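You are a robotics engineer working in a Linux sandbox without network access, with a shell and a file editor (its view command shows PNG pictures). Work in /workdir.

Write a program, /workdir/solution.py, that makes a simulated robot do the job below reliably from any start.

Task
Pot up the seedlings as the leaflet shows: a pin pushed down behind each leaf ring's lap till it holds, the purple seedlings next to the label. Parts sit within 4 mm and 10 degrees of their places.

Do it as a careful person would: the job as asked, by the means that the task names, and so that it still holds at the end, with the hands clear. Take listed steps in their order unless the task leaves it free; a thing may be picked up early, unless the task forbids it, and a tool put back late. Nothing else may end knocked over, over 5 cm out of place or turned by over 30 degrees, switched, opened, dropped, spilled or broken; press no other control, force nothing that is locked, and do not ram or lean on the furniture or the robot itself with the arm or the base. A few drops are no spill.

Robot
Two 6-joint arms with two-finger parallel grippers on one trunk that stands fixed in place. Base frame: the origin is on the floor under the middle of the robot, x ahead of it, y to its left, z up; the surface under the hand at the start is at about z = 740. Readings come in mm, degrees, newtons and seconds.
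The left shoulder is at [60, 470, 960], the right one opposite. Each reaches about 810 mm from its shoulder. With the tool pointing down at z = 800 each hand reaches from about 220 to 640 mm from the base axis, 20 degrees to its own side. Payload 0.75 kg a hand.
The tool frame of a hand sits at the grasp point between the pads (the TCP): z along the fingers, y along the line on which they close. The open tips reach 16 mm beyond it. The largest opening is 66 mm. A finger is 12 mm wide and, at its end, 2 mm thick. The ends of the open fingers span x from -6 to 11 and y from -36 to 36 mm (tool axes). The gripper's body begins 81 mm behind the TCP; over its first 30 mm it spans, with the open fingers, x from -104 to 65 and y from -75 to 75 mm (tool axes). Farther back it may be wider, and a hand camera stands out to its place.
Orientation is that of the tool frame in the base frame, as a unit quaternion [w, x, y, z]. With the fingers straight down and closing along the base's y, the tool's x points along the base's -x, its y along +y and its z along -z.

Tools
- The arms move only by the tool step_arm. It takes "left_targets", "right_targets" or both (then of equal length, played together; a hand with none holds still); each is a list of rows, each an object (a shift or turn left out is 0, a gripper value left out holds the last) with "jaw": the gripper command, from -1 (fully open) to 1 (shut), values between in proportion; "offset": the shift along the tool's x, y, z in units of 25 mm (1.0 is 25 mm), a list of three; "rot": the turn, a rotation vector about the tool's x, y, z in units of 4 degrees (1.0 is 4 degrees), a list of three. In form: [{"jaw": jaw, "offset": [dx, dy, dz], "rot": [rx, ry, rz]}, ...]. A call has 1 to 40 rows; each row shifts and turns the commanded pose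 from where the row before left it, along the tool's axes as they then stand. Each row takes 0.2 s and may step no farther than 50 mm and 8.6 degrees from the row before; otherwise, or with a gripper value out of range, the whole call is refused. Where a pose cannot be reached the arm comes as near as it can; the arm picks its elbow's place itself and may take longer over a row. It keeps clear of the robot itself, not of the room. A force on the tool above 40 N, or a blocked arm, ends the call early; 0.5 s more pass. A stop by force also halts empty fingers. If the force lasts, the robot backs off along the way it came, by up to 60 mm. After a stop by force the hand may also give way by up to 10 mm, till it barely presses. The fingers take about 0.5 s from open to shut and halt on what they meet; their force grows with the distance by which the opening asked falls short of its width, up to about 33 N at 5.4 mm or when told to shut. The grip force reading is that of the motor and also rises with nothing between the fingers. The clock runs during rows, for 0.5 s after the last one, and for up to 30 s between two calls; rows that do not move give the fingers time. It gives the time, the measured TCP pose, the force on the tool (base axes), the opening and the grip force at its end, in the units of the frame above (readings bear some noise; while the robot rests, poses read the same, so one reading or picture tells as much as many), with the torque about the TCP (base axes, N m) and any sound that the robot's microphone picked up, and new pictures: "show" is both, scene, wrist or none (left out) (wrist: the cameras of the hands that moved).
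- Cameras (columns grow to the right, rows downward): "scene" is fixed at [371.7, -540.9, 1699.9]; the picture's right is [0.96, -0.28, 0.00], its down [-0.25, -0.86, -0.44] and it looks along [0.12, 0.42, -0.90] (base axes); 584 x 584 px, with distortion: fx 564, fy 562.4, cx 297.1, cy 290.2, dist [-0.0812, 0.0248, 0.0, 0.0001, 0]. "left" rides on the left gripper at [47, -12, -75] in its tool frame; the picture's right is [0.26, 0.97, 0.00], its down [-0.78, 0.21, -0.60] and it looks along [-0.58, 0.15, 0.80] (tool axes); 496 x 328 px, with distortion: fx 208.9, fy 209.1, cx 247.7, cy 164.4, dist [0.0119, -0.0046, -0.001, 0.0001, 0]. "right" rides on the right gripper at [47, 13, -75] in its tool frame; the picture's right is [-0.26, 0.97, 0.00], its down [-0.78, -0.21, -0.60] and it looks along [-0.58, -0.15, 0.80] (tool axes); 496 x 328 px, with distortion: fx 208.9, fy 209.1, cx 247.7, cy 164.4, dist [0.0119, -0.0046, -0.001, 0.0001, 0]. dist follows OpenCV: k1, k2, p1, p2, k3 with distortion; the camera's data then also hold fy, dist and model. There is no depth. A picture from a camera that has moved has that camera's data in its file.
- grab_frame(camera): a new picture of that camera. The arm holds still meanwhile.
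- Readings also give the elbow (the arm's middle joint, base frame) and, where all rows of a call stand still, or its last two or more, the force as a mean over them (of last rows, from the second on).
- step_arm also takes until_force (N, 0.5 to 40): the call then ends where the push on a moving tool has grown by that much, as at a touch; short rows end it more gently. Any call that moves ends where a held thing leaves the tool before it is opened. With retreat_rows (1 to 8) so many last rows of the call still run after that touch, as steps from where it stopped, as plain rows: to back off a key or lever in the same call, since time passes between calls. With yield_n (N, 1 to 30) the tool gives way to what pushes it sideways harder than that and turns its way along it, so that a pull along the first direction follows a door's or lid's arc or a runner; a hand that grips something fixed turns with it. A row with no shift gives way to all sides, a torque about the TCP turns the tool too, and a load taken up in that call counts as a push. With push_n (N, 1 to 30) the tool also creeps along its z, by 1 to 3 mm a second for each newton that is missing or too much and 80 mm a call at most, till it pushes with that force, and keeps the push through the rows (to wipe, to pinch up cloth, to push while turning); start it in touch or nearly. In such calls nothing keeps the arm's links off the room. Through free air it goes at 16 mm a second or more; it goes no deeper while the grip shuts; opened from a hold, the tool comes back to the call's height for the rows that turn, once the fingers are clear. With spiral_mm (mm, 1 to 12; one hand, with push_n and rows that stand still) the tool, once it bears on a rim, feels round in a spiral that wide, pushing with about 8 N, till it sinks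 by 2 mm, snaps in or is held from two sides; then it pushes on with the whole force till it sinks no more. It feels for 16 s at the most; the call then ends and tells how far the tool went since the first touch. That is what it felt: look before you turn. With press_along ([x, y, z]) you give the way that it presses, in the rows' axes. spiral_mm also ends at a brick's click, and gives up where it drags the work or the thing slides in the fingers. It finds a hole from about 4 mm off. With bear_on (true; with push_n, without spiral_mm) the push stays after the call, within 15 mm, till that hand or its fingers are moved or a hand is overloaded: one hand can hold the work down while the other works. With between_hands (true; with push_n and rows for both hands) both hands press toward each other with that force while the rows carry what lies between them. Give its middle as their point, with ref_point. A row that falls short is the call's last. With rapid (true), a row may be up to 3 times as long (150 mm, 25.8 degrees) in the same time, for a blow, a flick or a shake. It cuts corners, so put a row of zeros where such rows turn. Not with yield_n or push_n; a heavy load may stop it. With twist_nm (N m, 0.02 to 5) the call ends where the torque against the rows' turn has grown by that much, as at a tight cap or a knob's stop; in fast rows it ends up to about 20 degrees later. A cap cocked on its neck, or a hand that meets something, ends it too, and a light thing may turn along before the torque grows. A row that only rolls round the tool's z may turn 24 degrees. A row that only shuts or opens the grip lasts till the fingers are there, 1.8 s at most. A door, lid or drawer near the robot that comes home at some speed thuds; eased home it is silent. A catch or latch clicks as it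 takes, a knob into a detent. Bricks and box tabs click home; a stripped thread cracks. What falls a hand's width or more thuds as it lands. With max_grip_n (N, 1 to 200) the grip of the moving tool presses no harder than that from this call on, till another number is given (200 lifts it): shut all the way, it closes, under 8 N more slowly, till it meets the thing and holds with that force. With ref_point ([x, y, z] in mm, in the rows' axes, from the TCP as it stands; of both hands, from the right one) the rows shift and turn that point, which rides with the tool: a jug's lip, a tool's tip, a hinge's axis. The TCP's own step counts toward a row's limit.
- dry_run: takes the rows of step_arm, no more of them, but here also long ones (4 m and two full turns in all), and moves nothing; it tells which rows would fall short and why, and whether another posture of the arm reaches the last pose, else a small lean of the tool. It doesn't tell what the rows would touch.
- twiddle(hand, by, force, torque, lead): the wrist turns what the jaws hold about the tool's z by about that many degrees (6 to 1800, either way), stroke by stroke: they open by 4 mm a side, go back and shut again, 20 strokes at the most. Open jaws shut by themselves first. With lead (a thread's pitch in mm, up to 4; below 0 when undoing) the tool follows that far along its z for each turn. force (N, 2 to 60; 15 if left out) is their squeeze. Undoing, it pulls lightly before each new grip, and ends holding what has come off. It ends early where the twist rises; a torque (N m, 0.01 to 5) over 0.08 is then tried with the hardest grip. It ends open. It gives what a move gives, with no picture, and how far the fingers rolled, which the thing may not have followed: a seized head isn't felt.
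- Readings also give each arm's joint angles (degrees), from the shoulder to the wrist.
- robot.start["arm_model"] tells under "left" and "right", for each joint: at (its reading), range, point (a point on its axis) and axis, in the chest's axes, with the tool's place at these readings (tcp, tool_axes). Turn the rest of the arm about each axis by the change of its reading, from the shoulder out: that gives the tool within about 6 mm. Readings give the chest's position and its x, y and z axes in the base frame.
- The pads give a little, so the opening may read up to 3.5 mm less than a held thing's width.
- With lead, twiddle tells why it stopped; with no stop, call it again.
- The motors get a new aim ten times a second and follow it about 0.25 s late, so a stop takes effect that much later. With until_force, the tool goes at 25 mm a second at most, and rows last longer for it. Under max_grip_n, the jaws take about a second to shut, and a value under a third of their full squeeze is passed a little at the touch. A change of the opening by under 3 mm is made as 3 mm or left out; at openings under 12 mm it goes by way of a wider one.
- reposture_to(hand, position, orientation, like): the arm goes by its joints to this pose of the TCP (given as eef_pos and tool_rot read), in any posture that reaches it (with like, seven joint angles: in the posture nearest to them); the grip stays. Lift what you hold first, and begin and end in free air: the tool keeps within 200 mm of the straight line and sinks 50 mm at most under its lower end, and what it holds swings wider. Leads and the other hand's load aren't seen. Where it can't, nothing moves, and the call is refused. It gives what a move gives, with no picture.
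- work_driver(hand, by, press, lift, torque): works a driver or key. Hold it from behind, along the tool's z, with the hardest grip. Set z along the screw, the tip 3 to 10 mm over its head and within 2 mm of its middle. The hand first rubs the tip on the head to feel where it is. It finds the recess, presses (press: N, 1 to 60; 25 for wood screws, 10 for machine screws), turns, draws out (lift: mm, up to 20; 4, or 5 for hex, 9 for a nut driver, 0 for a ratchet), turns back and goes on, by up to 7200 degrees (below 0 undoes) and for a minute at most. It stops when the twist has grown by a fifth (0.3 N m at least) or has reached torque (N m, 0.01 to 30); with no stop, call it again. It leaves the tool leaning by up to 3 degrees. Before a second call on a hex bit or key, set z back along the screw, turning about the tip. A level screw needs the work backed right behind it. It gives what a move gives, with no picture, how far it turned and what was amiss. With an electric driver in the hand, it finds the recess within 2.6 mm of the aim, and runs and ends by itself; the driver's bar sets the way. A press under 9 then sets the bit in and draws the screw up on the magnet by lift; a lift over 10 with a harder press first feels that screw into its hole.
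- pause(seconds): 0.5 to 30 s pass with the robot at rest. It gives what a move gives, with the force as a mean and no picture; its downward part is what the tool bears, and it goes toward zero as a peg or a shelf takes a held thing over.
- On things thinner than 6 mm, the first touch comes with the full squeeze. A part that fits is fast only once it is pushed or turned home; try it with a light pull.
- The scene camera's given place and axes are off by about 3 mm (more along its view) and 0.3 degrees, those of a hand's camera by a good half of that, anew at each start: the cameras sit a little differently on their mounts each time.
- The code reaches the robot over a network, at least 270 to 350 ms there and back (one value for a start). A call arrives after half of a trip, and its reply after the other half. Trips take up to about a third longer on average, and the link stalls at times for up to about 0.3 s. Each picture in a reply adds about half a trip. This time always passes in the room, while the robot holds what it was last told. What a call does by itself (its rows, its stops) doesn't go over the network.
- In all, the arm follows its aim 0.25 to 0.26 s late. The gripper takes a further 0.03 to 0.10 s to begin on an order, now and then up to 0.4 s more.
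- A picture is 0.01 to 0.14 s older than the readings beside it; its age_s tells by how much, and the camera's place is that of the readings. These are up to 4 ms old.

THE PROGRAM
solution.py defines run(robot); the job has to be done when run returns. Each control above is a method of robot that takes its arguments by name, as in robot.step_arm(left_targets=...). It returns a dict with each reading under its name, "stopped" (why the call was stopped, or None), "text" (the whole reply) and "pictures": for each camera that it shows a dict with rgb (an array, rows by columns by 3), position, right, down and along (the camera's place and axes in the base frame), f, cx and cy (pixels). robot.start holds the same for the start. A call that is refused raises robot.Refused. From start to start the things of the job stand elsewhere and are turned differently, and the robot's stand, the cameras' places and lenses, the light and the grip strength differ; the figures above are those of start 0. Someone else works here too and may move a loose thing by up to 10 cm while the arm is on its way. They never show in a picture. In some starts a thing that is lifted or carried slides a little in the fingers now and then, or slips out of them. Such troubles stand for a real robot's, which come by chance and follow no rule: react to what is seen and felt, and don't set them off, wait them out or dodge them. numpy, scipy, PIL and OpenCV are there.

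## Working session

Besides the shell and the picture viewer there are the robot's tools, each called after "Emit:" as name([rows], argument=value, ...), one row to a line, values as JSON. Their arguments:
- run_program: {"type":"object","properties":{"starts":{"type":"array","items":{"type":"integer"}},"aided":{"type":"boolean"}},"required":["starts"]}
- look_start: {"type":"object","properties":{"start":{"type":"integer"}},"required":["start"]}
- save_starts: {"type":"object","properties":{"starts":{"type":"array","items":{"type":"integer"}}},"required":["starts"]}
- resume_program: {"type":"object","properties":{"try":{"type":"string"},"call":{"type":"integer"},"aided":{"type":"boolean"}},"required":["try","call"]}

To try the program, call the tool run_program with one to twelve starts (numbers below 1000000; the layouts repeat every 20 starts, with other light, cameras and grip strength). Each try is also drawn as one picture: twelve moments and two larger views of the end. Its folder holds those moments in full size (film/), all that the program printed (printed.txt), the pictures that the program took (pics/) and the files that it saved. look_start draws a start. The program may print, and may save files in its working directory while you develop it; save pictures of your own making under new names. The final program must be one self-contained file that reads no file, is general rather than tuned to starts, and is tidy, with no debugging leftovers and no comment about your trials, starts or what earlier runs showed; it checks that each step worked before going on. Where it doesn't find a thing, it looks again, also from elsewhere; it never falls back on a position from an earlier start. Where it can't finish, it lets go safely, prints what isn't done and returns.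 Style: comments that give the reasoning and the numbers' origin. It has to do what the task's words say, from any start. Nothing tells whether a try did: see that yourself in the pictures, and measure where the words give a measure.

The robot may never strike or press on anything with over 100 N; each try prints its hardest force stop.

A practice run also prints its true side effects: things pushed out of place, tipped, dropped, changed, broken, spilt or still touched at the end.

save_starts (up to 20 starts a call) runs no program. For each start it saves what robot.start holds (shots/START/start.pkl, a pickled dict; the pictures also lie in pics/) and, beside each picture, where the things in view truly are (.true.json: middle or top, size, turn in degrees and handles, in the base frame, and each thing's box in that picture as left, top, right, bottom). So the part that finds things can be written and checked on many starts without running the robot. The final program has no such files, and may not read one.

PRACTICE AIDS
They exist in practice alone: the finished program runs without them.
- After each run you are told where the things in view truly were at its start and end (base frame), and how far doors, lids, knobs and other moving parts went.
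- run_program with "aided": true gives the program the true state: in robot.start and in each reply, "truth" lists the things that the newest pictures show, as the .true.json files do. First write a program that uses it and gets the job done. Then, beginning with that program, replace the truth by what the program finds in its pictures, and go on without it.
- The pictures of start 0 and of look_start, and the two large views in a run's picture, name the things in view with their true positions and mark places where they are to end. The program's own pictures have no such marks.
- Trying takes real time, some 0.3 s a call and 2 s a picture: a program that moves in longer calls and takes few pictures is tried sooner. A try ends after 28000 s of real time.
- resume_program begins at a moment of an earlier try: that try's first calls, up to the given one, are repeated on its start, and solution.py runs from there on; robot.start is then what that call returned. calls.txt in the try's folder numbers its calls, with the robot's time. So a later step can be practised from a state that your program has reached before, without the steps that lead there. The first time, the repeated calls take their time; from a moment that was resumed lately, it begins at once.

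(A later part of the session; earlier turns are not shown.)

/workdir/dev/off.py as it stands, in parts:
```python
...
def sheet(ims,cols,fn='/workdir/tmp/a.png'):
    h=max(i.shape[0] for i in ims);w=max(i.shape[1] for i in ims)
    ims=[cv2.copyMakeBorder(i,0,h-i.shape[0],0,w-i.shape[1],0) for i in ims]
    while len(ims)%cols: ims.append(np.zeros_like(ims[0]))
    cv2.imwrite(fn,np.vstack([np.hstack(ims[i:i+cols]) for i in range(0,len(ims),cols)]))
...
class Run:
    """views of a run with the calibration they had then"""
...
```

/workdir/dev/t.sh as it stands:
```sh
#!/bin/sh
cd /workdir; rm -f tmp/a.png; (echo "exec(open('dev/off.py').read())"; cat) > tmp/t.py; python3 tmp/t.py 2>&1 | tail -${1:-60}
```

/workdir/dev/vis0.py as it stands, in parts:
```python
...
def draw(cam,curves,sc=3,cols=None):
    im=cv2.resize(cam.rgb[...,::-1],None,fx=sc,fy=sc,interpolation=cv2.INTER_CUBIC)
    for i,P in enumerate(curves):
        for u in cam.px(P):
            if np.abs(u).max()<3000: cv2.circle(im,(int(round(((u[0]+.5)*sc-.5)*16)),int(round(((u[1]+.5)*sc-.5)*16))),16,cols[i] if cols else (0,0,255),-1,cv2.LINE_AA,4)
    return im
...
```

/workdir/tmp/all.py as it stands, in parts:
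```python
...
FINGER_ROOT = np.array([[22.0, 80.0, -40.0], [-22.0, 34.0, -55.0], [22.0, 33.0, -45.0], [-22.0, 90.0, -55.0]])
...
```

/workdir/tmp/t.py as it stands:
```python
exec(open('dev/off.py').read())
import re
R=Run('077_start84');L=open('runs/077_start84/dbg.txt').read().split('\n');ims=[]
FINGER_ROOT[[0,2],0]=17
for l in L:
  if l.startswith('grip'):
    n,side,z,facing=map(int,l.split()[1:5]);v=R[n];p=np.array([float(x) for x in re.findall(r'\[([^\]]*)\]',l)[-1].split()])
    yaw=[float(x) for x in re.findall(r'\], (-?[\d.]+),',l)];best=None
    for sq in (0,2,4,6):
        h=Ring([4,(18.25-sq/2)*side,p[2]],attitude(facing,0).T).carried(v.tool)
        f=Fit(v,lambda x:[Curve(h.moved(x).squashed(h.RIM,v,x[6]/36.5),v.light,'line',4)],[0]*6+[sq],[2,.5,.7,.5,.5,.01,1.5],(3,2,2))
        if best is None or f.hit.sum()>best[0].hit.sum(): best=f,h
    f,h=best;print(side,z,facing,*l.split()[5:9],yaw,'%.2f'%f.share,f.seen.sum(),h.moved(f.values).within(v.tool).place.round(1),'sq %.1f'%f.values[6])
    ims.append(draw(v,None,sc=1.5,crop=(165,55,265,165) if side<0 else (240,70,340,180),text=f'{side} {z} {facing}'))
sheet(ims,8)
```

View /workdir/tmp/a.png

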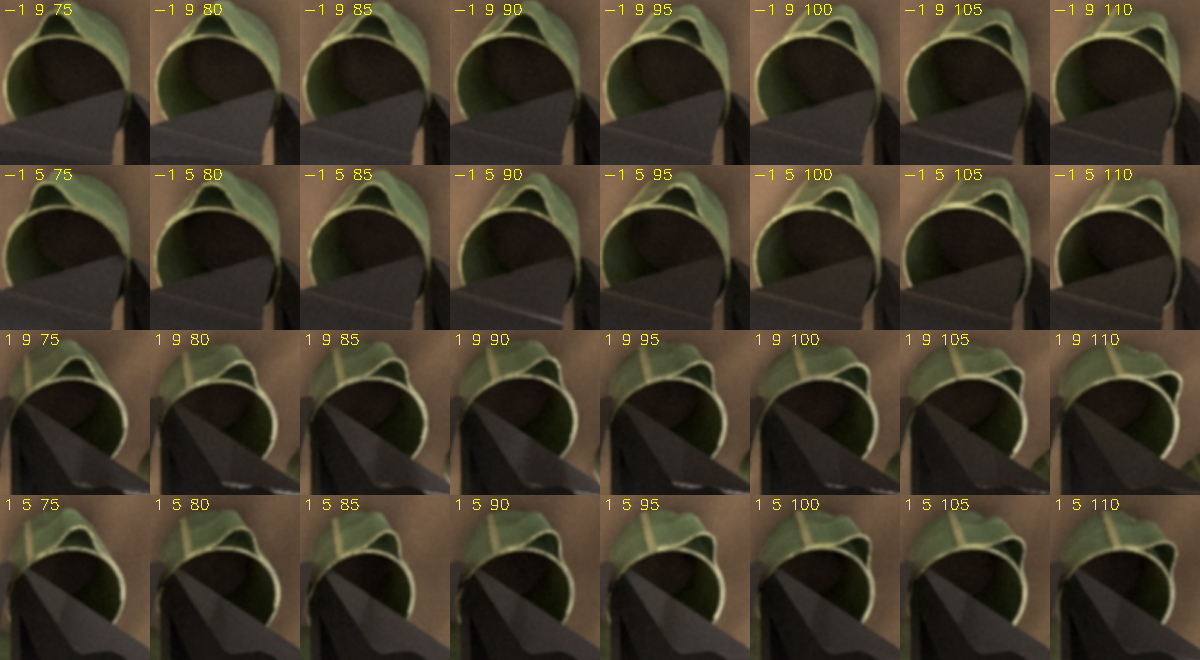

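```bash
cd /workdir; cat src/s7*.py; dev/t.sh <<'E'
R=Run('077_start84');Q=Run('070_start86');FINGER_ROOT[[0,2],0]=17
ns=[n for n,l in enumerate(Q.log) if l['side']=='right' and 'carry' in l['tag']]
sheet([draw(v,None,sc=.8,gain=1.6,mask=True) for v in (R[3],R[4],Q[3],Q[12],Q[ns[0]],Q[ns[-1]])],3)
E
```

```text
def leaf_outline(centre, half_axes, slopes):
    flat = circle((0, 0, 0), 1, 20)[:, :2] * half_axes
    return centre + np.c_[flat, flat @ slopes]


class Seedling(Part):
    """Its frame lies on top of its plug, the big leaves along y and the small one toward x."""

    NAME, HEIGHT, RADII, PERIOD = "seedling", 40.0, (13.7, 16.35), 360  # the plug tapers toward its foot
    IN_HAND = np.array([3.5, 0.0, 7.5])  # the tips reach 9 mm down the plug
    FACINGS = (90, -90, 75, 105, -75, -105, 60, 120, -60, -120)  # the fingers pass between the big leaves
    OPENING, GRIP, CARRY = 48.0, (0.0, 6), 892.0  # the soft plug gives by 4 mm at that
    LOOK, HOVERS = 62.0, (62.0, 42.0)
    LEAVES = (leaf_outline((0, 14.8, 33.7), (8.3, 9), (0, 0.28)), leaf_outline((0, -15, 34.3), (8, 9), (0, -0.34)),
              leaf_outline((5.6, 1.8, 35.2), (3.4, 4.7), (1.5, 0.3)))

    def __init__(self, place, axes, colour, potted=False):
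        super().__init__(place, axes)
        self.colour, self.potted = colour, potted
        if potted:  # a ring covers all but 6 mm of the plug, for the camera and for the fingers
            self.IN_HAND = self.IN_HAND + 4 * UP
            # From the tray's front, the camera also sees the ring's lap.
            self.FACINGS = [facing for facing in self.FACINGS if facing > 0]

    def hulls(self):
        plug = np.r_[circle((0, 0, -self.HEIGHT), self.RADII[0], 16), circle((0, 0, 0), self.RADII[1], 16)]
        return [self.point(plug), self.point(np.concatenate([*self.LEAVES, [[0, 0, 0]]]))]

    def plug_outline(self, eye):
        """The plug's outline as seen from a place, in its own frame, counterclockwise."""
        (low, high), foot, eye = self.RADII, np.array([0, 0, -self.HEIGHT]), self.local(eye)
        near = bearing(eye)
        half = np.degrees(np.arccos(min((high + (high - low) * eye[2] / self.HEIGHT) / np.hypot(*eye[:2]), 1)))
        top = arc((0, 0, 0), high, near + 180, 175 - half, 30)
        if half < 25:
            return [top]
        bottom = arc(foot, low, near, half, 14)
        return [top, line(top[-1], bottom[0], 6), bottom, line(bottom[-1], top[0], 6)]

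    def fit(self, view, spread=(8, 8, 3, 1, 1, 20), reaches=(9, 6, 4, 2.5, 2), gripped=False, loose=False):
        """The seedling as the outlines of its big leaves and its plug show it, or None."""
        spread = (8, 8, 8, 12, 12, 20) if loose else spread
        tint, plug = view.tint(self.colour), self.plug_outline(view.eye)
        plug = plug[:1] if self.potted else plug
        # The plug is darker than wood, and redder than mat, tray or ring.
        on_wood = view.read(view.wood(), self.point(np.concatenate(plug) * [1.4, 1.4, 1])).mean() > 0.4
        soil = 1.5 * view.greenness + view.light * on_wood
        bare = view.free * (cv2.dilate(tint, np.ones((5, 5))) < 10)
        front = view.whole if gripped else None  # the leaves are then in front of the fingers

        def outline(values):
            shaped = [self.moved(values).squashed(points, view, values[6] / 30) for points in (*self.LEAVES[:2], *plug)]
            return ([Curve(points, tint, "fall", 6, front) for points in shaped[:2]]
                    + [Curve(points, soil, "rise", 6, bare) for points in shaped[2:]])

        squash, doubt = (31 - view.width, 1.5) if gripped else (0.0, 0.01)
        fit = Fit(view, outline, np.r_[np.zeros(6), squash], [*spread, doubt], reaches)
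        seedling = self.moved(fit.values)
        seedling.match, (plug_share, plug_seen) = fit, fit.share_of(2, 2 + len(plug))
        leafy = all((view.read(tint, seedling.point((leaf + leaf.mean(0)) / 2)) > 5).mean() > 0.5 for leaf in self.LEAVES[:2])
        return seedling if leafy and fit.share_of(0, 2)[0] > 0.25 and plug_share * plug_seen >= 8 else None

    def fit_held(self, view):
        return self.fit(view, (3, 3, 3, 3, 3, 4), gripped=True)

    def small_leaf(self, view):
        return view.read(view.tint(self.colour), self.point((self.LEAVES[2] + self.LEAVES[2].mean(0)) / 2)).mean()

    @classmethod
    def search(cls, view, centre, half, level=BOARD):
        """Upright seedlings round a place: two leaves of one colour, 30 mm apart."""
        found, yaws = [], np.arange(0, 180, 10)
        x, y = np.meshgrid(*[np.arange(-15, 16) * 2.0] * 2, indexing="ij")
        for colour in "green", "purple":
            leafy, seen, grid = view.plan((view.tint(colour) > 12).astype(np.float32), centre, level + 74, half, 2.0)
            scores = []
            for c, s, _ in map(heading, yaws):
                off = np.hypot(c * x + s * y, np.abs(c * y - s * x) - 15)
                scores.append(local_mean(leafy, seen, off < 7, 0.9) - local_mean(leafy, seen, (off > 11) & (off < 15), 0.5))
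            for k, i, j in peaks(np.where(np.array(scores) > 0.45, scores, np.nan), 6, (37, 15, 15)):
                seedling = cls(at(grid[i, j], level + cls.HEIGHT), about_z(yaws[k]), colour).fit(view, reaches=(5, 3, 2))
                if seedling and seedling.match.share > 0.45:  # overexposed, the label's plate looks green, too
                    found.append(max(seedling, seedling.upright(180), key=lambda way: way.small_leaf(view)))
        return cls.distinct(found)


class Label(Part):
    """Its frame lies in the middle of its upper edge, x along the plate. Both faces are alike."""

    NAME, HEIGHT, PERIOD, MOST_LEAN = "label", 82.0, 180, 50
    # Held by the middle of its plate, its point stays in the picture even if the hand leans far.
    IN_HAND, PIVOT = np.array([2.5, 0.0, 9.0]), -14 * UP
    FACINGS = (90,)  # held by its edges, so that the hand may lean as far as the reach asks for
    OPENING, GRIP, CARRY = OPEN, (0.0, 6), 930.0
    LOOK = 40.0
    SIDE = np.array([[0, 0, -82], [2, 0, -82], [7.1, 0, -74], [7.1, 0, -58], [7.1, 0, -31.7], [27.7, 0, -31.7], [27.7, 0, 0]])
    OUTLINE = np.r_[SIDE, SIDE[::-1] * [-1, 1, 1]]

    def hulls(self):
        pieces = self.OUTLINE[5:9], self.OUTLINE[np.abs(self.OUTLINE[:, 0]) < 8]  # plate and stem
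        return [self.point([p + [0, y, 0] for p in piece for y in (-1, 1)]) for piece in pieces]

    def fit(self, view, spread=(8, 8, 3, 2, 2, 15), reaches=(10, 7, 4, 2.5, 2), gripped=False, loose=False):
        spread = (8, 8, 8, 15, 15, 15) if loose else spread
        tint, eye, edges = view.tint("yellow"), self.local(view.eye), []
        shown = self.OUTLINE if gripped else self.OUTLINE[3:-3]  # a holder or the slot hides its end
        for a, b in zip(shown, shown[1:]):
            # Of an edge that is turned toward the camera, the far face makes the outline.
            far = np.cross([0, 1, 0], b - a) @ (eye - a) > 0
            edges.append(line(a, b, 8 if np.linalg.norm(b - a) > 5 else 2) + [0, np.sign(eye[1]) * (-1.2 if far else 1.2), 0])

        def outline(values):
            return [Curve(self.moved(values).point(edge), tint, "fall" if eye[1] < 0 else "rise", 8) for edge in edges]

        fit = Fit(view, outline, np.zeros(6), spread, reaches)
        label = self.moved(fit.values)
        label.match = fit
        return label if fit.share > 0.7 and fit.hit.sum() > 24 else None

    def fit_held(self, view):
        return self.fit(view, (3, 3, 3, 6, 6, 3), gripped=True)

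    def seen_from(self, place):
        """The same label, with its y pointing away from a place."""
        return self.upright(180 * (self.axes[:, 1] @ (self.place - place) < 0))

    @classmethod
    def search(cls, view, centre, half, level=BOARD):
        """The upright label: a yellow patch, and the pose near it that covers it best."""
        # Unlike wood and leaves, it has as much red as green, also where it is overexposed.
        yellow = (view.tint("yellow") - np.abs(view.greenness - view.grey(view.greenness)) > 15) & (view.free > 0)
        _, patches, stats, middles = cv2.connectedComponentsWithStats(yellow.astype(np.uint8))
        found = []
        for index in 1 + np.nonzero(stats[1:, cv2.CC_STAT_AREA] > 120)[0]:
            top = at(view.on_level(middles[index], level + cls.HEIGHT - 21), level + cls.HEIGHT)

            def overlap(label):
                plate, stem = (view.silhouette(hull) for hull in label.hulls())
                return ((plate | stem) & (patches == index)).sum() / ((plate | stem) | (patches == index)).sum()

            if apart(top, centre) < half:
                found.append(max((cls(top, about_z(yaw)) for yaw in range(0, 180, 6)), key=overlap).fit(view))
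        return cls.distinct(found)
```

View /workdir/tmp/a.png

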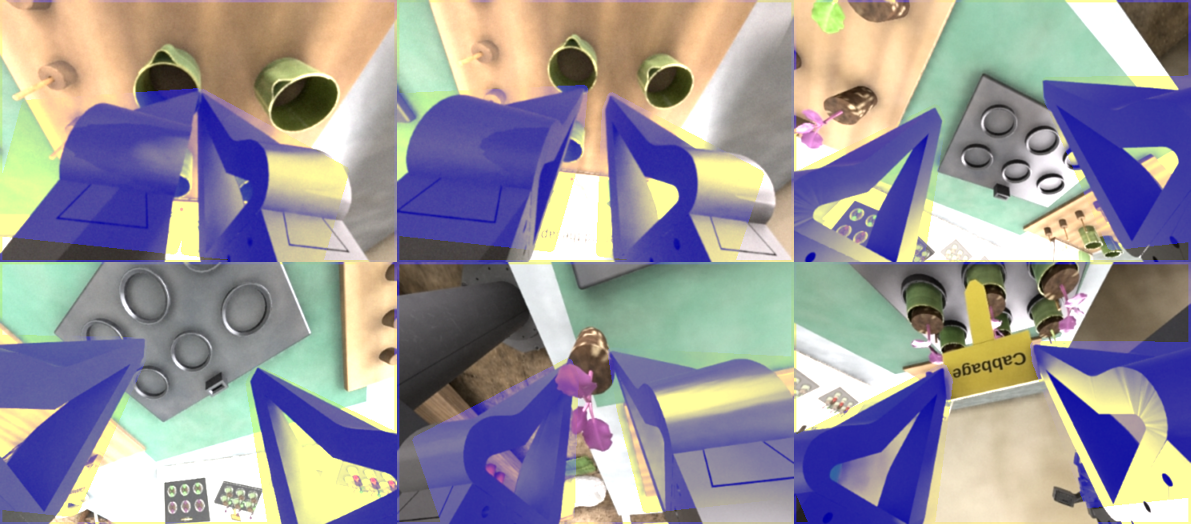

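```bash
cd /workdir && ls src dev tmp | head -150 && wc -l src/*.py && cat src/s5_ring.py
```

```text
dev:
at.sh
dbg.py
e1.py
e10.py
e11.py
e12.py
e13.py
e14.py
e2.py
e20.py
e21.py
e22.py
e23.py
e24.py
e25.py
e26.py
e27.py
e28.py
e29.py
e3.py
e4.py
e5.py
e6.py
e7.py
e8.py
e9.py
jam.py
kin.py
last.sh
lib0.py
mk.sh
mont.py
off.py
pics.py
pins.py
plot.py
seg.sh
state.py
sub.py
t.sh
trayfit.py
vis0.py
yaws.py

src:
s1_base.py
s2_arm.py
s3_view.py
s4_tray.py
s5_ring.py
s6_pin.py
s7_plant.py
s8_job.py
s9_steps.py

tmp:
a.png
all.py
an.py
b.png
c.png
ed.py
err.pkl
err2.pkl
heldtest.py
pinviews.py
r.py
rb.pkl
ringbias.py
src_ctx10a
src_ctx11a
src_ctx11b
src_ctx12a
src_ctx12b
src_ctx4a
src_ctx5a
src_ctx6a
src_ctx7a
src_ctx8a
src_ctx9a
t.py
t2.py
trayfit.pkl
w
   162 src/s1_base.py
   335 src/s2_arm.py
   262 src/s3_view.py
   162 src/s4_tray.py
   143 src/s5_ring.py
    67 src/s6_pin.py
   145 src/s7_plant.py
   238 src/s8_job.py
   420 src/s9_steps.py
  1934 total
# ---------------------------------------------------------------------------
# The parts. Each kind knows its shape, how it looks and how it is to be held:
#   HEIGHT   of its frame's origin above its foot
#   IN_HAND  where that origin, or else the point PIVOT, is to lie in the tool frame
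#   FACINGS  directions in its own frame that the hand may face, the best first
#   OPENING  of the fingers that come down on it; GRIP: the opening and force that hold it
#   CARRY    height of the TCP at which it clears all that can be in its way
#   LOOK     how far above the grip the hand takes a last picture; HOVERS: the same above its seat
#   PERIOD   the turn after which it is the same again
# ---------------------------------------------------------------------------

class Part(Body):
    colour, sure, MOST_LEAN, PIVOT = None, True, 30, np.zeros(3)

    @property
    def foot(self):
        return self.point([0, 0, -self.HEIGHT])

    def hide(self, view):
        for hull in self.hulls():
            view.hide(hull, 3)

    def is_like(self, other):
        return (self.NAME, self.colour) == (other.NAME, other.colour)

    def off(self, other):
        """How far it is from another pose: in mm, and in degrees of turn and of tilt."""
        return (np.linalg.norm(self.place - other.place), abs(wrap(self.yaw - other.yaw, self.PERIOD)),
                abs(self.tilt - other.tilt))

    def locate(self, view, gripped=False):
        """The part as a picture shows it near this pose, or None. It may have slid or tipped."""
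        part = self.fit_held(view) if gripped else self.fit(view)
        if part:
            return part
        # Starts 8 mm and 15 degrees apart are close enough for the fit to catch.
        starts = itertools.product((0, -8, 8), (0,) if gripped else (0, -8, 8), (0, -8, 8), (0, -15, 15))
        found = (self.put(self.place + view.tool.axes @ shift, turn(tip * view.tool.axes[:, 1]) @ self.axes)
                 .fit(view, gripped=gripped, loose=True) for *shift, tip in starts)
        found = (part for part in found if part and (not gripped or part.lies_in(view.tool)))
        return max(found, key=lambda part: part.match.hit.sum(), default=None)

    def lies_in(self, hand):
        """Whether it is where the pads can hold it: midway between them, along them, and short of their ends."""
        held = self.within(hand)
        return abs(held.place[1]) < 4 and abs(held.axes[1, 2]) < 0.15 and held.place[2] < TIP[2]

    def squashed(self, points, view, share):
        """Points of the part in the base frame, when the fingers squash it by that share of its width."""
        across = view.tool.axes[:, 1]
        return self.point(points) - share * np.outer(points @ self.axes.T @ across, across)

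    @classmethod
    def distinct(cls, found):
        """Drop what was found twice or not at all."""
        parts = []
        for part in filter(None, found):
            if all(apart(part.place, other.place) > 20 for other in parts):
                parts.append(part)
        return parts


class Ring(Part):
    """Its frame lies in the middle of its rim, the lap toward -y."""

    NAME, HEIGHT, RADIUS, PERIOD = "ring", 34.0, 19.0, 360
    IN_HAND = np.array([3.5, 0.0, 0.0])  # the tips reach 15 mm down its wall, and stay above the collar
    FACINGS = (125, 110, 90, 70, 55)  # the fingers beside the lap, which the camera then sees
    OPENING, GRIP, CARRY = 58.0, (34.8, 4), 842.0  # that is about 1.5 N; squashed by 6 mm, the leaf stays bent
    LOOK, HOVERS = 45.0, (38.0, 16.0)
    POCKET = np.array([0.0, -21.0, 0.0])  # middle of the gap behind the lap, 2 mm from its edges
    WALL = 18.25  # radius of the leaf itself
    RIM = circle((0, 0, 0), WALL, 60)  # its pale cut edge
    LAP = np.array([(18.7 + 5.25 * np.cos(np.radians(90 * a / 24)) ** 2) * heading(a - 90)
                    for a in np.linspace(-17, 17, 13)])

    def hulls(self):
        return [self.point(np.r_[circle((0, 0, 0), 20, 16), circle((0, 0, -self.HEIGHT), 20, 16), self.LAP])]

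    def foot_edges(self, eye, lap_known):
        """The stretches of its foot that show from a place: through its opening, and outside, away from the lap."""
        eye, bearings = self.local(eye), np.arange(-100, 260, 6)
        outward = np.array([heading(b) for b in bearings])
        points = self.WALL * outward - self.HEIGHT * UP
        inside = np.linalg.norm(points + (eye - points) * self.HEIGHT / (self.HEIGHT + eye[2]), axis=1) < self.WALL - 2
        outside = (outward @ eye > 25) & (np.abs(wrap(bearings + 100)) > 42) & lap_known
        for shown, kind in (inside, "rise"), (outside, "fall"):
            stretches, count = ndimage.label(shown)
            yield from ((points[stretches == n], kind) for n in range(1, count + 1) if (stretches == n).sum() > 3)

    def fit(self, view, spread=(8, 8, 3, 1, 1), reaches=(8, 5, 3), lap_known=False, gripped=False, loose=False):
        """The ring as the picture shows it, or None. If its lap isn't seen, `sure` is false and the yaw is kept."""
        if loose:
            spread, reaches = (8, 8, 8, 12, 12), (10, 6, 4, 3, 2)

        def shaped(points, values):
            return self.moved(values).squashed(points, view, values[6] / (2 * self.RADIUS))

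        def rim(values):
            return [Curve(shaped(self.RIM, values), view.light, "line", 5)]

        def lap(values):
            return [Curve(shaped(self.LAP, values), view.light, "line", 4)]

        # The last value says by how much the fingers squash the ring.
        squash, doubt = (2 * self.RADIUS - 0.5 - view.width, 1.0) if gripped else (0.0, 0.01)
        fit = Fit(view, rim, np.r_[np.zeros(6), squash], [*spread, 0.01, doubt], reaches)
        # An empty collar has a pale rim, too, but no green wall. Seen from above, only the wall's lower part shows.
        wall = shaped(np.r_[self.RIM - 5 * UP, self.RIM - 20 * UP], fit.values)
        if fit.share < 0.7 or fit.seen.sum() < 18 or view.read(view.leaf(), wall) @ view.sees(wall) < 6:
            return None
        yaws = np.arange(-24, 25, 2) if lap_known else np.arange(-180, 180, 3)
        start = max((np.r_[fit.values[:5], yaw, fit.values[6]] for yaw in yaws), key=lambda v: strength(view, lap(v), 4))
        both = Fit(view, lambda v: rim(v) + lap(v), np.r_[np.zeros(5), start[5], squash], [*spread, 10, doubt],
                   (2, 1.5), start)
        share, seen = both.share_of(1)
        sure = seen >= 8 and share > (0.6 if abs(start[5]) < 20 else 0.75)  # less will do where it is expected
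        fit = both if sure else fit
        # The rim alone hardly tells the tilt, and it is the foot that has to enter the collar.
        edges, leafy = list(self.moved(fit.values).foot_edges(view.eye, sure)), view.greenness + view.warmth / 2
        whole = Fit(view, lambda v: rim(v) + [Curve(shaped(points, v), leafy, kind, 3) for points, kind in edges],
                    fit.values, [*spread[:3], 6, 6, 0.01, doubt], (9, 6, 3, 2, 2))
        share, seen = whole.share_of(1, 1 + len(edges))
        fit = whole if share > 0.6 and seen >= 10 and whole.share > 0.7 else fit
        ring = self.moved(fit.values)
        ring.sure, ring.match = sure, fit
        return ring

    def fit_held(self, view):
        return self.fit(view, (3, 3, 2, 1.5, 1.5), lap_known=True, gripped=True)

    @classmethod
    def search(cls, view, centre, half, level=BOARD):
        """Upright rings round a place: a pale circle of the right size with darker green in it."""
        ridge = view.light - cv2.GaussianBlur(view.light, (0, 0), 1.6)
        ridge, seen, grid = view.plan(np.clip(ridge, 0, 8), centre, level + cls.HEIGHT, half, 1.0)
        leaf = view.plan(view.leaf(), centre, level + cls.HEIGHT, half, 1.0)[0]
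        radius = np.hypot(*np.meshgrid(*[np.arange(-22, 23)] * 2))
        score = local_mean(ridge, seen, np.abs(radius - cls.WALL) < 1.3, 0.6) * local_mean(leaf, seen, radius < 21, 0.5)
        return cls.distinct(cls(grid[index], np.eye(3)).fit(view, (3, 3, 3, 1, 1), (4, 3, 2))
                            for index in peaks(score, 9, 25) if score[index] > 0.25)
```

```bash
cd /workdir && cat src/s9_steps.py
```

```text
    # -- finding, taking and carrying parts --

    def note(self, parts):
        """Remember parts that a picture shows outside their seats."""
        for part in parts:
            if all(apart(part.place, self.on_tray(other).place) > 25 for other in self.seated.values() if other.is_like(part)):
                self.forget(part.place)
                self.loose.append(part)

    def forget(self, place):
        self.loose = [part for part in self.loose if apart(part.place, place) > 20]

    def search(self, view, wanted, centre, half):
        """Note the parts of one kind round a place, on the boards or on the mat."""
        found = wanted.search(view, centre, half)
        self.note(part.put(at(part.place, TABLE + part.HEIGHT), part.axes) if self.mat.room(part.place[None])[0] > 0
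                  and not self.over_tray(part.place) else part for part in found)

    def find(self, arm, wanted):
        """A loose part like the wanted one. The table is looked over from its board or from where one was lost."""
        side = np.sign(arm.shoulder[1])
        board = self.mat.middle + [-30, 310 * side, 0]  # a board lies on each side of the mat
        first = board if arm.lost_at is None else arm.lost_at
        # Outward the hand stays over the board: its camera sees the table's end from there, and a wall may follow.
        spots = [first] + [board + [x, y * side, 0] for x in (-100, 40) for y in range(40, -400, -100)]
        for spot in sorted(spots, key=lambda spot: min(apart(spot, board), apart(spot, first))):
            parts = [part for part in self.loose if part.is_like(wanted)]
            if parts and spot is not arm.lost_at:
                return min(parts, key=lambda part: apart(part.place, first))
            spot = at(spot, BOARD + wanted.HEIGHT)
            if apart(spot, arm.shoulder) < 720:
                self.search(look_at(arm, spot, 0, 5, 935), wanted, spot, 170)
        raise Trouble(f"no {wanted.NAME} is seen")

    def see_board(self, arm):
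        """Find the pins' board. The hand faces the mat, so that the row of pins runs across the picture."""
        for dx, dy in sorted(itertools.product((0, -70, 70), (0, -50, 50, 100)), key=np.linalg.norm):
            spot = self.mat.middle + [dx - 30, dy + 215, 0]
            fit = search_board(look_at(arm, spot, -85 - arm.facing(spot), 10, 960), spot)
            if fit:
                return fit.values
        raise Trouble("the pins' board is not seen")

    def take_pin(self, arm, goal):
        """Pins are too thin to be told from afar, so the hand goes from holder to holder."""
        for _ in HOLDERS:
            if self.board_pose is None:
                self.board_pose = self.see_board(arm)
            holder = placed(HOLDERS[self.holder % len(HOLDERS)], self.board_pose)
            try:
                self.take(arm, Pin(at(holder, self.board + Pin.HEIGHT), np.eye(3)), goal)
                break
            except Trouble:
                self.board_pose, self.holder = None, self.holder + 1  # perhaps the board has been moved
        else:
            raise Trouble("no pin is found")
        arm.move(arm.grip.place + 35 * UP, step=8, free=False)
        if arm.place[2] < arm.grip.place[2] + 26 and arm.width > SHUT:  # the board's weight makes the arm sag by 13 mm
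            arm.move(arm.grip.place, step=8, free=False)
            self.let_go(arm, goal)
            raise Trouble("the pin sticks in its holder")

    def take(self, arm, part, *goals):
        """Grip a part so that the arm can take it to the goals."""
        arm.opening, arm.lost_at = part.OPENING, part.place
        for _ in range(5):
            part = part.upright(arm.facing(part.place) - 185 - part.yaw if isinstance(part, Pin) else 0)
            held = plan_grip(arm, part, *goals)
            if not held:
                raise Trouble(f"the {part.NAME} is out of the {arm.side} arm's reach")
            view = arm.travel(*part.raised(part.LOOK).hand_pose(held), CLEAR, look=True)
            seen = part.locate(view)
            if not seen:
                self.forget(arm.lost_at)
                if not isinstance(part, Pin):
                    self.search(view, part, part.place, 130)
                raise Trouble(f"the {part.NAME} is no longer where it was")
            shift, twist, _ = seen.off(part)
            part = seen.upright(0 if seen.sure else 60)  # a lap that isn't seen may be behind a finger
            if seen.sure and shift < 5 and twist < 8:
                break
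        else:
            raise Trouble(f"the {part.NAME} is not seen clearly")
        place, axes = part.hand_pose(held)
        arm.move(place + (part.LOOK - 20) * UP, axes)
        arm.bring(held.place, part.place, axes, 1.2)
        arm.jaws(*part.GRIP, rows=7)
        if arm.width < SHUT:
            self.let_go(arm, part)
            raise Trouble(f"the fingers have missed the {part.NAME}")
        arm.held, arm.source, arm.grip = part.within(arm.tool), part, arm.tool
        self.forget(arm.lost_at)

    def carry(self, arm, goal, height):
        """Take the held part to a pose, and see how it now lies in the hand. Returns the picture."""
        if arm.slack(*goal.hand_pose(arm.held)) < -5:
            self.put_back(arm)
            raise Trouble(f"the {goal.NAME} can't be taken to its place as it is held")
        view = arm.travel(*goal.hand_pose(arm.held), height, look=True)
        for shift in 0 * UP, 25 * UP, 12 * arm.axes[:, 1]:  # against another background it may show better
            view = arm.move(arm.place + shift, look=True) if shift.any() else view
            part = arm.width > SHUT and arm.held.carried(view.tool).locate(view, gripped=True)
            if part:
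                arm.held, arm.lost_at = part.within(view.tool), part.place
                break
        else:
            # The opening tells whether a part is still there, but for a ring, which is not gripped tight.
            if arm.width < SHUT or isinstance(goal, Ring):
                arm.held = None
                raise Trouble(f"the {goal.NAME} is no longer in the hand")
            if not isinstance(goal, Seedling):  # its ring forgives a few millimetres
                raise Trouble(f"the {goal.NAME} is not seen clearly in the hand")
        arm.held.carried(view.tool).hide(view)
        return view

    def hover(self, arm, seat):
        """Carry the held part close above its seat, until both it and the tray are seen to stay put. Returns the picture."""
        (high, low), height = arm.held.HOVERS, arm.held.CARRY
        above, from_afar = high, np.inf
        for _ in range(8):
            view = self.carry(arm, self.on_tray(seat).raised(above), height)
            moved = self.track_tray(view)
            if moved is None and from_afar > 3:  # too little of it shows from here
                from_afar, moved = self.see_tray(arm), np.inf
            if above == low and (moved or 0) < 3 and not arm.astray:
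                return view
            above, height = (high, arm.held.CARRY) if (moved or 0) > 10 or arm.astray else (low, 0)
        raise Trouble("the tray does not stay put")

    def lower(self, arm, goal, entry, end, within=0.7):
        """Line the held part's foot up over its goal at one height, and lower it to another."""
        foot, axes = arm.held.foot, goal.hand_pose(arm.held)[1]
        arm.bring(foot, at(goal.foot, entry), axes, within, step=4.0)
        arm.move(arm.place - (arm.point(foot)[2] - end) * UP, step=3.0, free=False)

    def let_go(self, arm, part):
        """Open the hand and lift it clear. Returns the picture from above."""
        arm.held = arm.lost_at = None
        if isinstance(part, Ring):  # freed all at once, the squashed leaf would jump aside
            arm.jaws(2 * Ring.RADIUS + 0.5, Ring.GRIP[1], rows=3)
        arm.jaws(part.OPENING, rows=3)
        view = arm.move(arm.place + (part.LOOK + 5) * UP, look=True)
        arm.opening = OPEN
        return view

    def put_back(self, arm):
        """Set the held part down where it came from."""
        part = arm.source
        if arm.slack(*part.hand_pose(arm.held)) < -5:  # it has swung too far in the fingers to be set upright there
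            part = part.put(part.place, arm.grip.axes @ arm.held.axes)
        arm.travel(*part.raised(30).hand_pose(arm.held), part.CARRY)
        self.lower(arm, part, part.foot[2] + 26, part.foot[2] + 1)
        self.let_go(arm, part)
        self.note([part])

    def examine(self, arm, seat, socket, view=None, leeway=1.0):
        """The part that is seen at a seat, or None. It counts as seated within the task's limits, and else as loose."""
        part = None
        self.seated.pop((seat.NAME, socket), None)
        for twist in 0, -30, 30:
            if twist or not view:
                view = look_at(arm, self.on_tray(seat).place, twist, 5, seat.place[2] + 90)
                self.track_tray(view, seat)
            goal = self.on_tray(seat)
            part = goal.locate(view) or part
            shift, twist, tilt = part.off(goal) if part else (np.inf, 0, 0)
            if max(shift / 4, twist / MOST_TWIST, tilt / 6) < leeway and part.sure:
                self.seated[seat.NAME, socket], arm.lost_at = self.in_tray(part), None
                self.forget(part.place)
                return part
        if part:
            arm.lost_at = part.place
            self.note([part])
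        return part

    def check(self, arm, seat, socket, view=None, leeway=1.0):
        part = self.examine(arm, seat, socket, view, leeway)
        if not part:  # it may lie across its seat, so no other part can go there
            raise Stuck(f"the {seat.NAME} is not seen in its place")
        if (seat.NAME, socket) not in self.seated:
            shift, *angles = part.off(self.on_tray(seat))
            raise Trouble(f"the {seat.NAME} sits {shift:.1f} mm and {max(angles):.0f} degrees off")

    def dropped_in(self, arm, seat, socket):
        """Whether a part that has left the hand too early has landed in its seat, where no second one must go."""
        if self.failures[seat.NAME, socket] and not arm.held:
            self.examine(arm, seat, socket)
        return (seat.NAME, socket) in self.seated

    # -- steps 2 to 6. Each may be begun anew, also with its part in the hand. --

    def seat_ring(self, socket):
        arm, seat = self.left, ring_seat(socket)
        if self.dropped_in(arm, seat, socket):
            return
        if not arm.held:
            self.take(arm, self.find(arm, seat), self.on_tray(seat))
            if self.mat.room(arm.source.place[None])[0] == 0:
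                # The arm's readings are a little off that far from the tray, and a pin's height can't be seen.
                self.board += (arm.source.foot[2] - self.board) / 2
        ring = arm.held.carried(arm.tool)
        if ring.off(self.on_tray(seat))[0] < 4:  # it stands in its collar, and only has to be turned
            arm.move(*ring.upright(wrap(self.tray[2] - ring.yaw)).hand_pose(arm.held), step=3.0, free=False)
        else:
            self.hover(arm, seat)
            goal, foot = self.on_tray(seat), arm.held.foot
            # Squashed, it is as long as the collar is wide, and has least room opposite its lap.
            # Let go, it is round again and drops the rest of the way.
            aim = goal.point([0, -0.8, 0])
            arm.bring(foot, at(aim, COLLAR + 3), goal.hand_pose(arm.held)[1], step=4.0)
            arm.trim(foot, at(aim, COLLAR - 4), 1.2)
            # Caught on the collar's edge, it tips in the light grip, and then leans the way it has to go.
            ring = arm.held.carried(arm.tool).locate(arm.look(), gripped=True)
            if ring and ring.tilt > 5:
                arm.trim(foot, arm.point(foot) + 2.5 * unit(at(ring.axes[:, 2], 0)))
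        self.check(arm, seat, socket, self.let_go(arm, seat))

    def see_ring(self, view, ring, tilt=1.0):
        """The ring under the pin, or None. The pin hides the lap, so the ring's turn is taken as it was."""
        view.arm.held.carried(view.tool).hide(view)
        seen = ring.fit(view, (3, 3, 2, tilt, tilt), lap_known=True)
        return seen and seen.put(seen.place, about_z(ring.yaw - seen.yaw) @ seen.axes)

    def seat_pin(self, socket):
        arm, (high, low) = self.left, Pin.HOVERS
        seat = Pin(Ring.POCKET + (Pin.HEIGHT - Pin.DEPTH) * UP, np.eye(3))  # in the ring's frame
        ring = self.on_tray(self.seated["ring", socket])
        fresh = not arm.held
        if fresh:
            self.take_pin(arm, seat.carried(ring))
        # First the pin is held beside the lap, where neither hides the other.
        view = self.carry(arm, seat.moved([0, -7, high, 0, 0, 0]).carried(ring).upright(), Pin.CARRY)
        if fresh:  # now it is known where its point stood, in case it has to be put back
            arm.source = arm.held.carried(arm.grip)
        ring = ring.fit(view, (3, 3, 2, 1, 1), lap_known=True)
        if not ring or not ring.sure:
            self.see_tray(arm)
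            self.check(arm, ring_seat(socket), socket)
            raise Trouble("the ring's lap is not seen")
        pin, tip = seat.carried(ring).upright(), arm.held.foot
        ring = self.see_ring(arm.move(*pin.raised(low).hand_pose(arm.held), step=8, look=True), ring) or ring
        # Pushed onto the leaf's edge, the pin would throw the ring over. So it is first eased in and looked at.
        # Once it is in, it may tilt the ring a little, but must not be drawn back: the ring would come along.
        arm.ease(tip, ring.point(Ring.POCKET), 4)
        seen = self.see_ring(arm.look(), ring, 4.0)
        point = seen and seen.local(arm.point(tip))
        if not seen or point[2] > -2 or abs(np.hypot(*point[:2]) + Ring.POCKET[1]) > 3.5:
            raise Trouble("the pin has missed the gap behind the lap")
        # The loose ring turns with the pin, which is therefore pushed down where the lap ought to be.
        # The push ends about 1 mm farther out than it is aimed, which is 2.5 degrees of the ring.
        home = ring.upright(self.tray[2] + 2.5 - ring.yaw).point(Ring.POCKET) - (Pin.DEPTH + 4.5) * UP
        for _ in range(5):
            arm.press(tip, home, 26)
            if arm.snapped or arm.point(tip)[2] > home[2] + 2:
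                break
            # That deep without a snap, it has slid up in the fingers. They take it anew, nearer its end.
            arm.jaws(8)
            arm.move(arm.place + 6 * UP, step=3.0)
            arm.jaws(0)
        if not arm.snapped:
            raise Trouble("the pin does not snap in")
        arm.trim(tip, home, 0.8, np.inf, 2)
        self.seated["pin", socket], self.holder = seat.carried(ring_seat(socket)), self.holder + 1
        self.check(arm, ring_seat(socket), socket, self.let_go(arm, seat))

    def relay_place(self, seedling, seat):
        """A free place on the mat where the right hand can leave a seedling for the left one, both most upright."""
        spots = self.mat.places(21)  # the plug's foot needs 14 mm, the open hand 70 from whatever is tall
        spots = spots[~self.over_tray(spots, 23) & (spots[:, 0] > 250)]  # nearer, the arm would meet the trunk
        others = [part.place for part in self.loose if apart(part.place, seedling.place) > 20]
        for other in *placed(np.r_[SOCKETS, [SLOT]], self.tray), *others:
            spots = spots[np.linalg.norm((spots - other)[:, :2], axis=1) > 75]
        far = np.maximum(*(np.linalg.norm((spots - arm.shoulder)[:, :2], axis=1) for arm in (self.left, self.right)))
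        for lean, yaw in itertools.product(range(0, 31, 4), range(0, 360, 20) if len(spots) else ()):
            place = seedling.put(at(spots[far.argmin()], TABLE + seedling.HEIGHT), about_z(self.tray[2] + yaw))
            if any(holds(self.left, (place, self.on_tray(seat)), lean)) and any(holds(self.right, (place, seedling), lean)):
                return place
        raise Trouble("there is no room on the mat to pass the seedling on")

    def relay(self, seat):
        """The seedlings are out of the left arm's reach, and the rings out of the right one's."""
        arm = self.right
        park(self.left)
        seedling = arm.source if arm.held else self.find(arm, seat)
        place = self.relay_place(seedling.upright(), seat)
        if not arm.held:
            self.take(arm, seedling, place)
        self.carry(arm, place.raised(30), Seedling.CARRY)
        self.lower(arm, place, TABLE + 6, TABLE, 2.0)
        seedling = place.locate(self.let_go(arm, place))
        park(arm)
        if not seedling:
            arm.lost_at = place.place
            raise Trouble("the seedling is not seen where it was set down")
        self.note([seedling])
        return seedling

    def seat_seedling(self, socket):
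        arm, seat = self.left, seedling_seat(socket)
        if self.dropped_in(arm, seat, socket):
            return
        if not arm.held:
            # From farther than 615 mm the hand would have to lean by over 15 degrees, and would meet the ring less exactly.
            near = [part for part in self.loose if part.is_like(seat) and apart(part.place, arm.shoulder) < 615
                    and plan_grip(arm, part.upright(), self.on_tray(seat))]
            self.take(arm, near[-1] if near else self.relay(seat), self.on_tray(seat))
        self.hover(arm, seat)
        # Opening inside the ring, a finger would hook it. So the fingers stay 3 mm above it, and the plug drops the rest.
        goal, foot, rim = self.on_tray(seat), arm.held.foot, SEAT + Ring.HEIGHT
        end = rim + 3 + max((foot - TIP_CORNERS) @ goal.hand_pose(arm.held)[1][2])
        self.lower(arm, goal, rim + 3, end)
        arm.trim(foot, at(goal.place, end), 0.8, 1.5, 4)
        for _ in range(5):
            if arm.point(foot)[2] < end - 1.5:  # the last step has overshot
                arm.nudge(at(goal.place, end) - arm.point(foot), foot)
        view = self.let_go(arm, seat)
        self.check(arm, seat, socket, view)
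        self.turn_ring_back(arm, socket, view)

    def turn_ring_back(self, arm, socket, view):
        """A plug that drops in may turn its ring. That is undone only by half, as the plug may turn along."""
        view.hide(self.on_tray(self.seated["seedling", socket]).hulls()[1], 1)
        ring = self.on_tray(ring_seat(socket)).fit(view, (2, 2, 2, 0.5, 0.5), lap_known=True)
        twist = wrap(self.tray[2] - ring.yaw) if ring and ring.sure else 0
        if abs(twist) > MOST_TWIST:
            arm.opening = Ring.OPENING
            arm.move(ring.place + 20 * UP - arm.axes @ Ring.IN_HAND)
            arm.bring(Ring.IN_HAND, ring.place, arm.axes)
            arm.jaws(*Ring.GRIP, rows=7)
            turned = ring.put(ring.place, about_z(twist / 2) @ ring.axes)
            arm.move(*turned.hand_pose(ring.within(arm.tool)), step=3.0, free=False)
            self.let_go(arm, ring)
            self.check(arm, seedling_seat(socket), socket)

    def seat_label(self, socket):
        arm = self.right
        seat = self.in_tray(self.on_tray(Label(SLOT + 62 * UP, np.eye(3))).seen_from(arm.shoulder))
        if self.dropped_in(arm, seat, socket):
            return
        if not arm.held:
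            park(self.left)
            self.see_tray(arm)
            self.take(arm, self.find(arm, seat).seen_from(arm.shoulder), self.on_tray(seat))
        # Past the label the tray shows well enough to tell whether it has been moved, but not to place it better.
        tray, view = self.tray, self.carry(arm, self.on_tray(seat).raised(60), Label.CARRY)
        if (self.track_tray(view) or 0) > 10:
            raise Trouble("the tray has been moved")
        self.tray = tray
        # The slot's funnel forgives 2 mm, so the slot itself is measured, with the label's point drawn back beside it.
        mouth = seat.raised(SLOT[2] - seat.foot[2])
        place, axes = self.on_tray(mouth).hand_pose(arm.held)
        closer = fit_slot(arm.move(place + axes @ [14, 26, -28], axes, 8, look=True), self.tray)
        self.tray = self.tray if closer is None else closer
        goal, tip = self.on_tray(seat), arm.held.foot
        arm.move(*self.on_tray(mouth).raised(6).hand_pose(arm.held), step=4.0)
        # It goes in without force, and from 4 N on it would slide out of the fingers.
        arm.ease(tip, at(goal.foot, SLOT[2]), 7)
        if arm.point(tip)[2] < SLOT[2] - 4:
            arm.press(tip, goal.foot, 2)
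        # On the slot's edge it may have slid or swung in the fingers, and would fall over when let go.
        label = arm.held.carried(arm.tool)
        label = label.locate(arm.look()) or label
        arm.held, (shift, _, tilt) = label.within(arm.tool), label.off(goal)
        if shift > 7 or tilt > 8:
            raise Trouble("the label has met the slot's edge")
        self.check(arm, seat, socket, self.let_go(arm, seat))

    def inspect(self, _):
        """A last look at the seedlings, which the hand may have brushed when it came with the next part."""
        park(self.right)
        self.see_tray(self.left)
        for socket in range(6):
            self.check(self.left, seedling_seat(socket), socket, leeway=1.4)
        self.inspected = True

    def undone(self):
        """What is still to do, in the leaflet's order."""
        parts = [(name, socket) for name, count in (("ring", 6), ("pin", 6), ("seedling", 6), ("label", 1))
                 for socket in range(count) if (name, socket) not in self.seated]
        return [("tray", 0)] * (not self.tray_within(2)) + parts + [("last look", 0)] * (not self.inspected)

    def work(self):
        """Do the first step that isn't done, until none is left or one has failed six times."""
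        steps = {"tray": self.seat_tray, "ring": self.seat_ring, "pin": self.seat_pin, "seedling": self.seat_seedling,
                 "label": self.seat_label, "last look": self.inspect}
        while self.undone():
            name, socket = self.undone()[0]
            try:
                for arm in self.left, self.right:
                    if arm.held and arm.held.NAME != name:
                        self.put_back(arm)
                steps[name](socket)
            except Trouble as trouble:
                print(f"{name} {socket + 1}: {trouble}")
                self.failures[name, socket] += 1
                if self.failures[name, socket] > 5 or isinstance(trouble, Stuck):
                    raise

    def leave(self, arm):
        """Set down what the hand still holds, and take the hand away."""
        if arm.held:
            self.put_back(arm)
        park(arm)


def run(robot):
    job = Job(robot)
    try:
        for arm in job.left, job.right:
            arm.reposture(arm.shoulder + [250, 0, 10], DOWN)
        job.work()
    except (Trouble, robot.Refused) as trouble:
        print(f"Giving up: {trouble}")
    for arm in job.left, job.right:
        try:
            job.leave(arm)
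        except (Trouble, robot.Refused) as trouble:
            print(f"The {arm.side} hand is not clear: {trouble}")
    undone = ", ".join(f"{name} {socket + 1}" for name, socket in job.undone())
    print(f"Not done: {undone}" if undone else "All six seedlings are potted up, and the label is in.")
```

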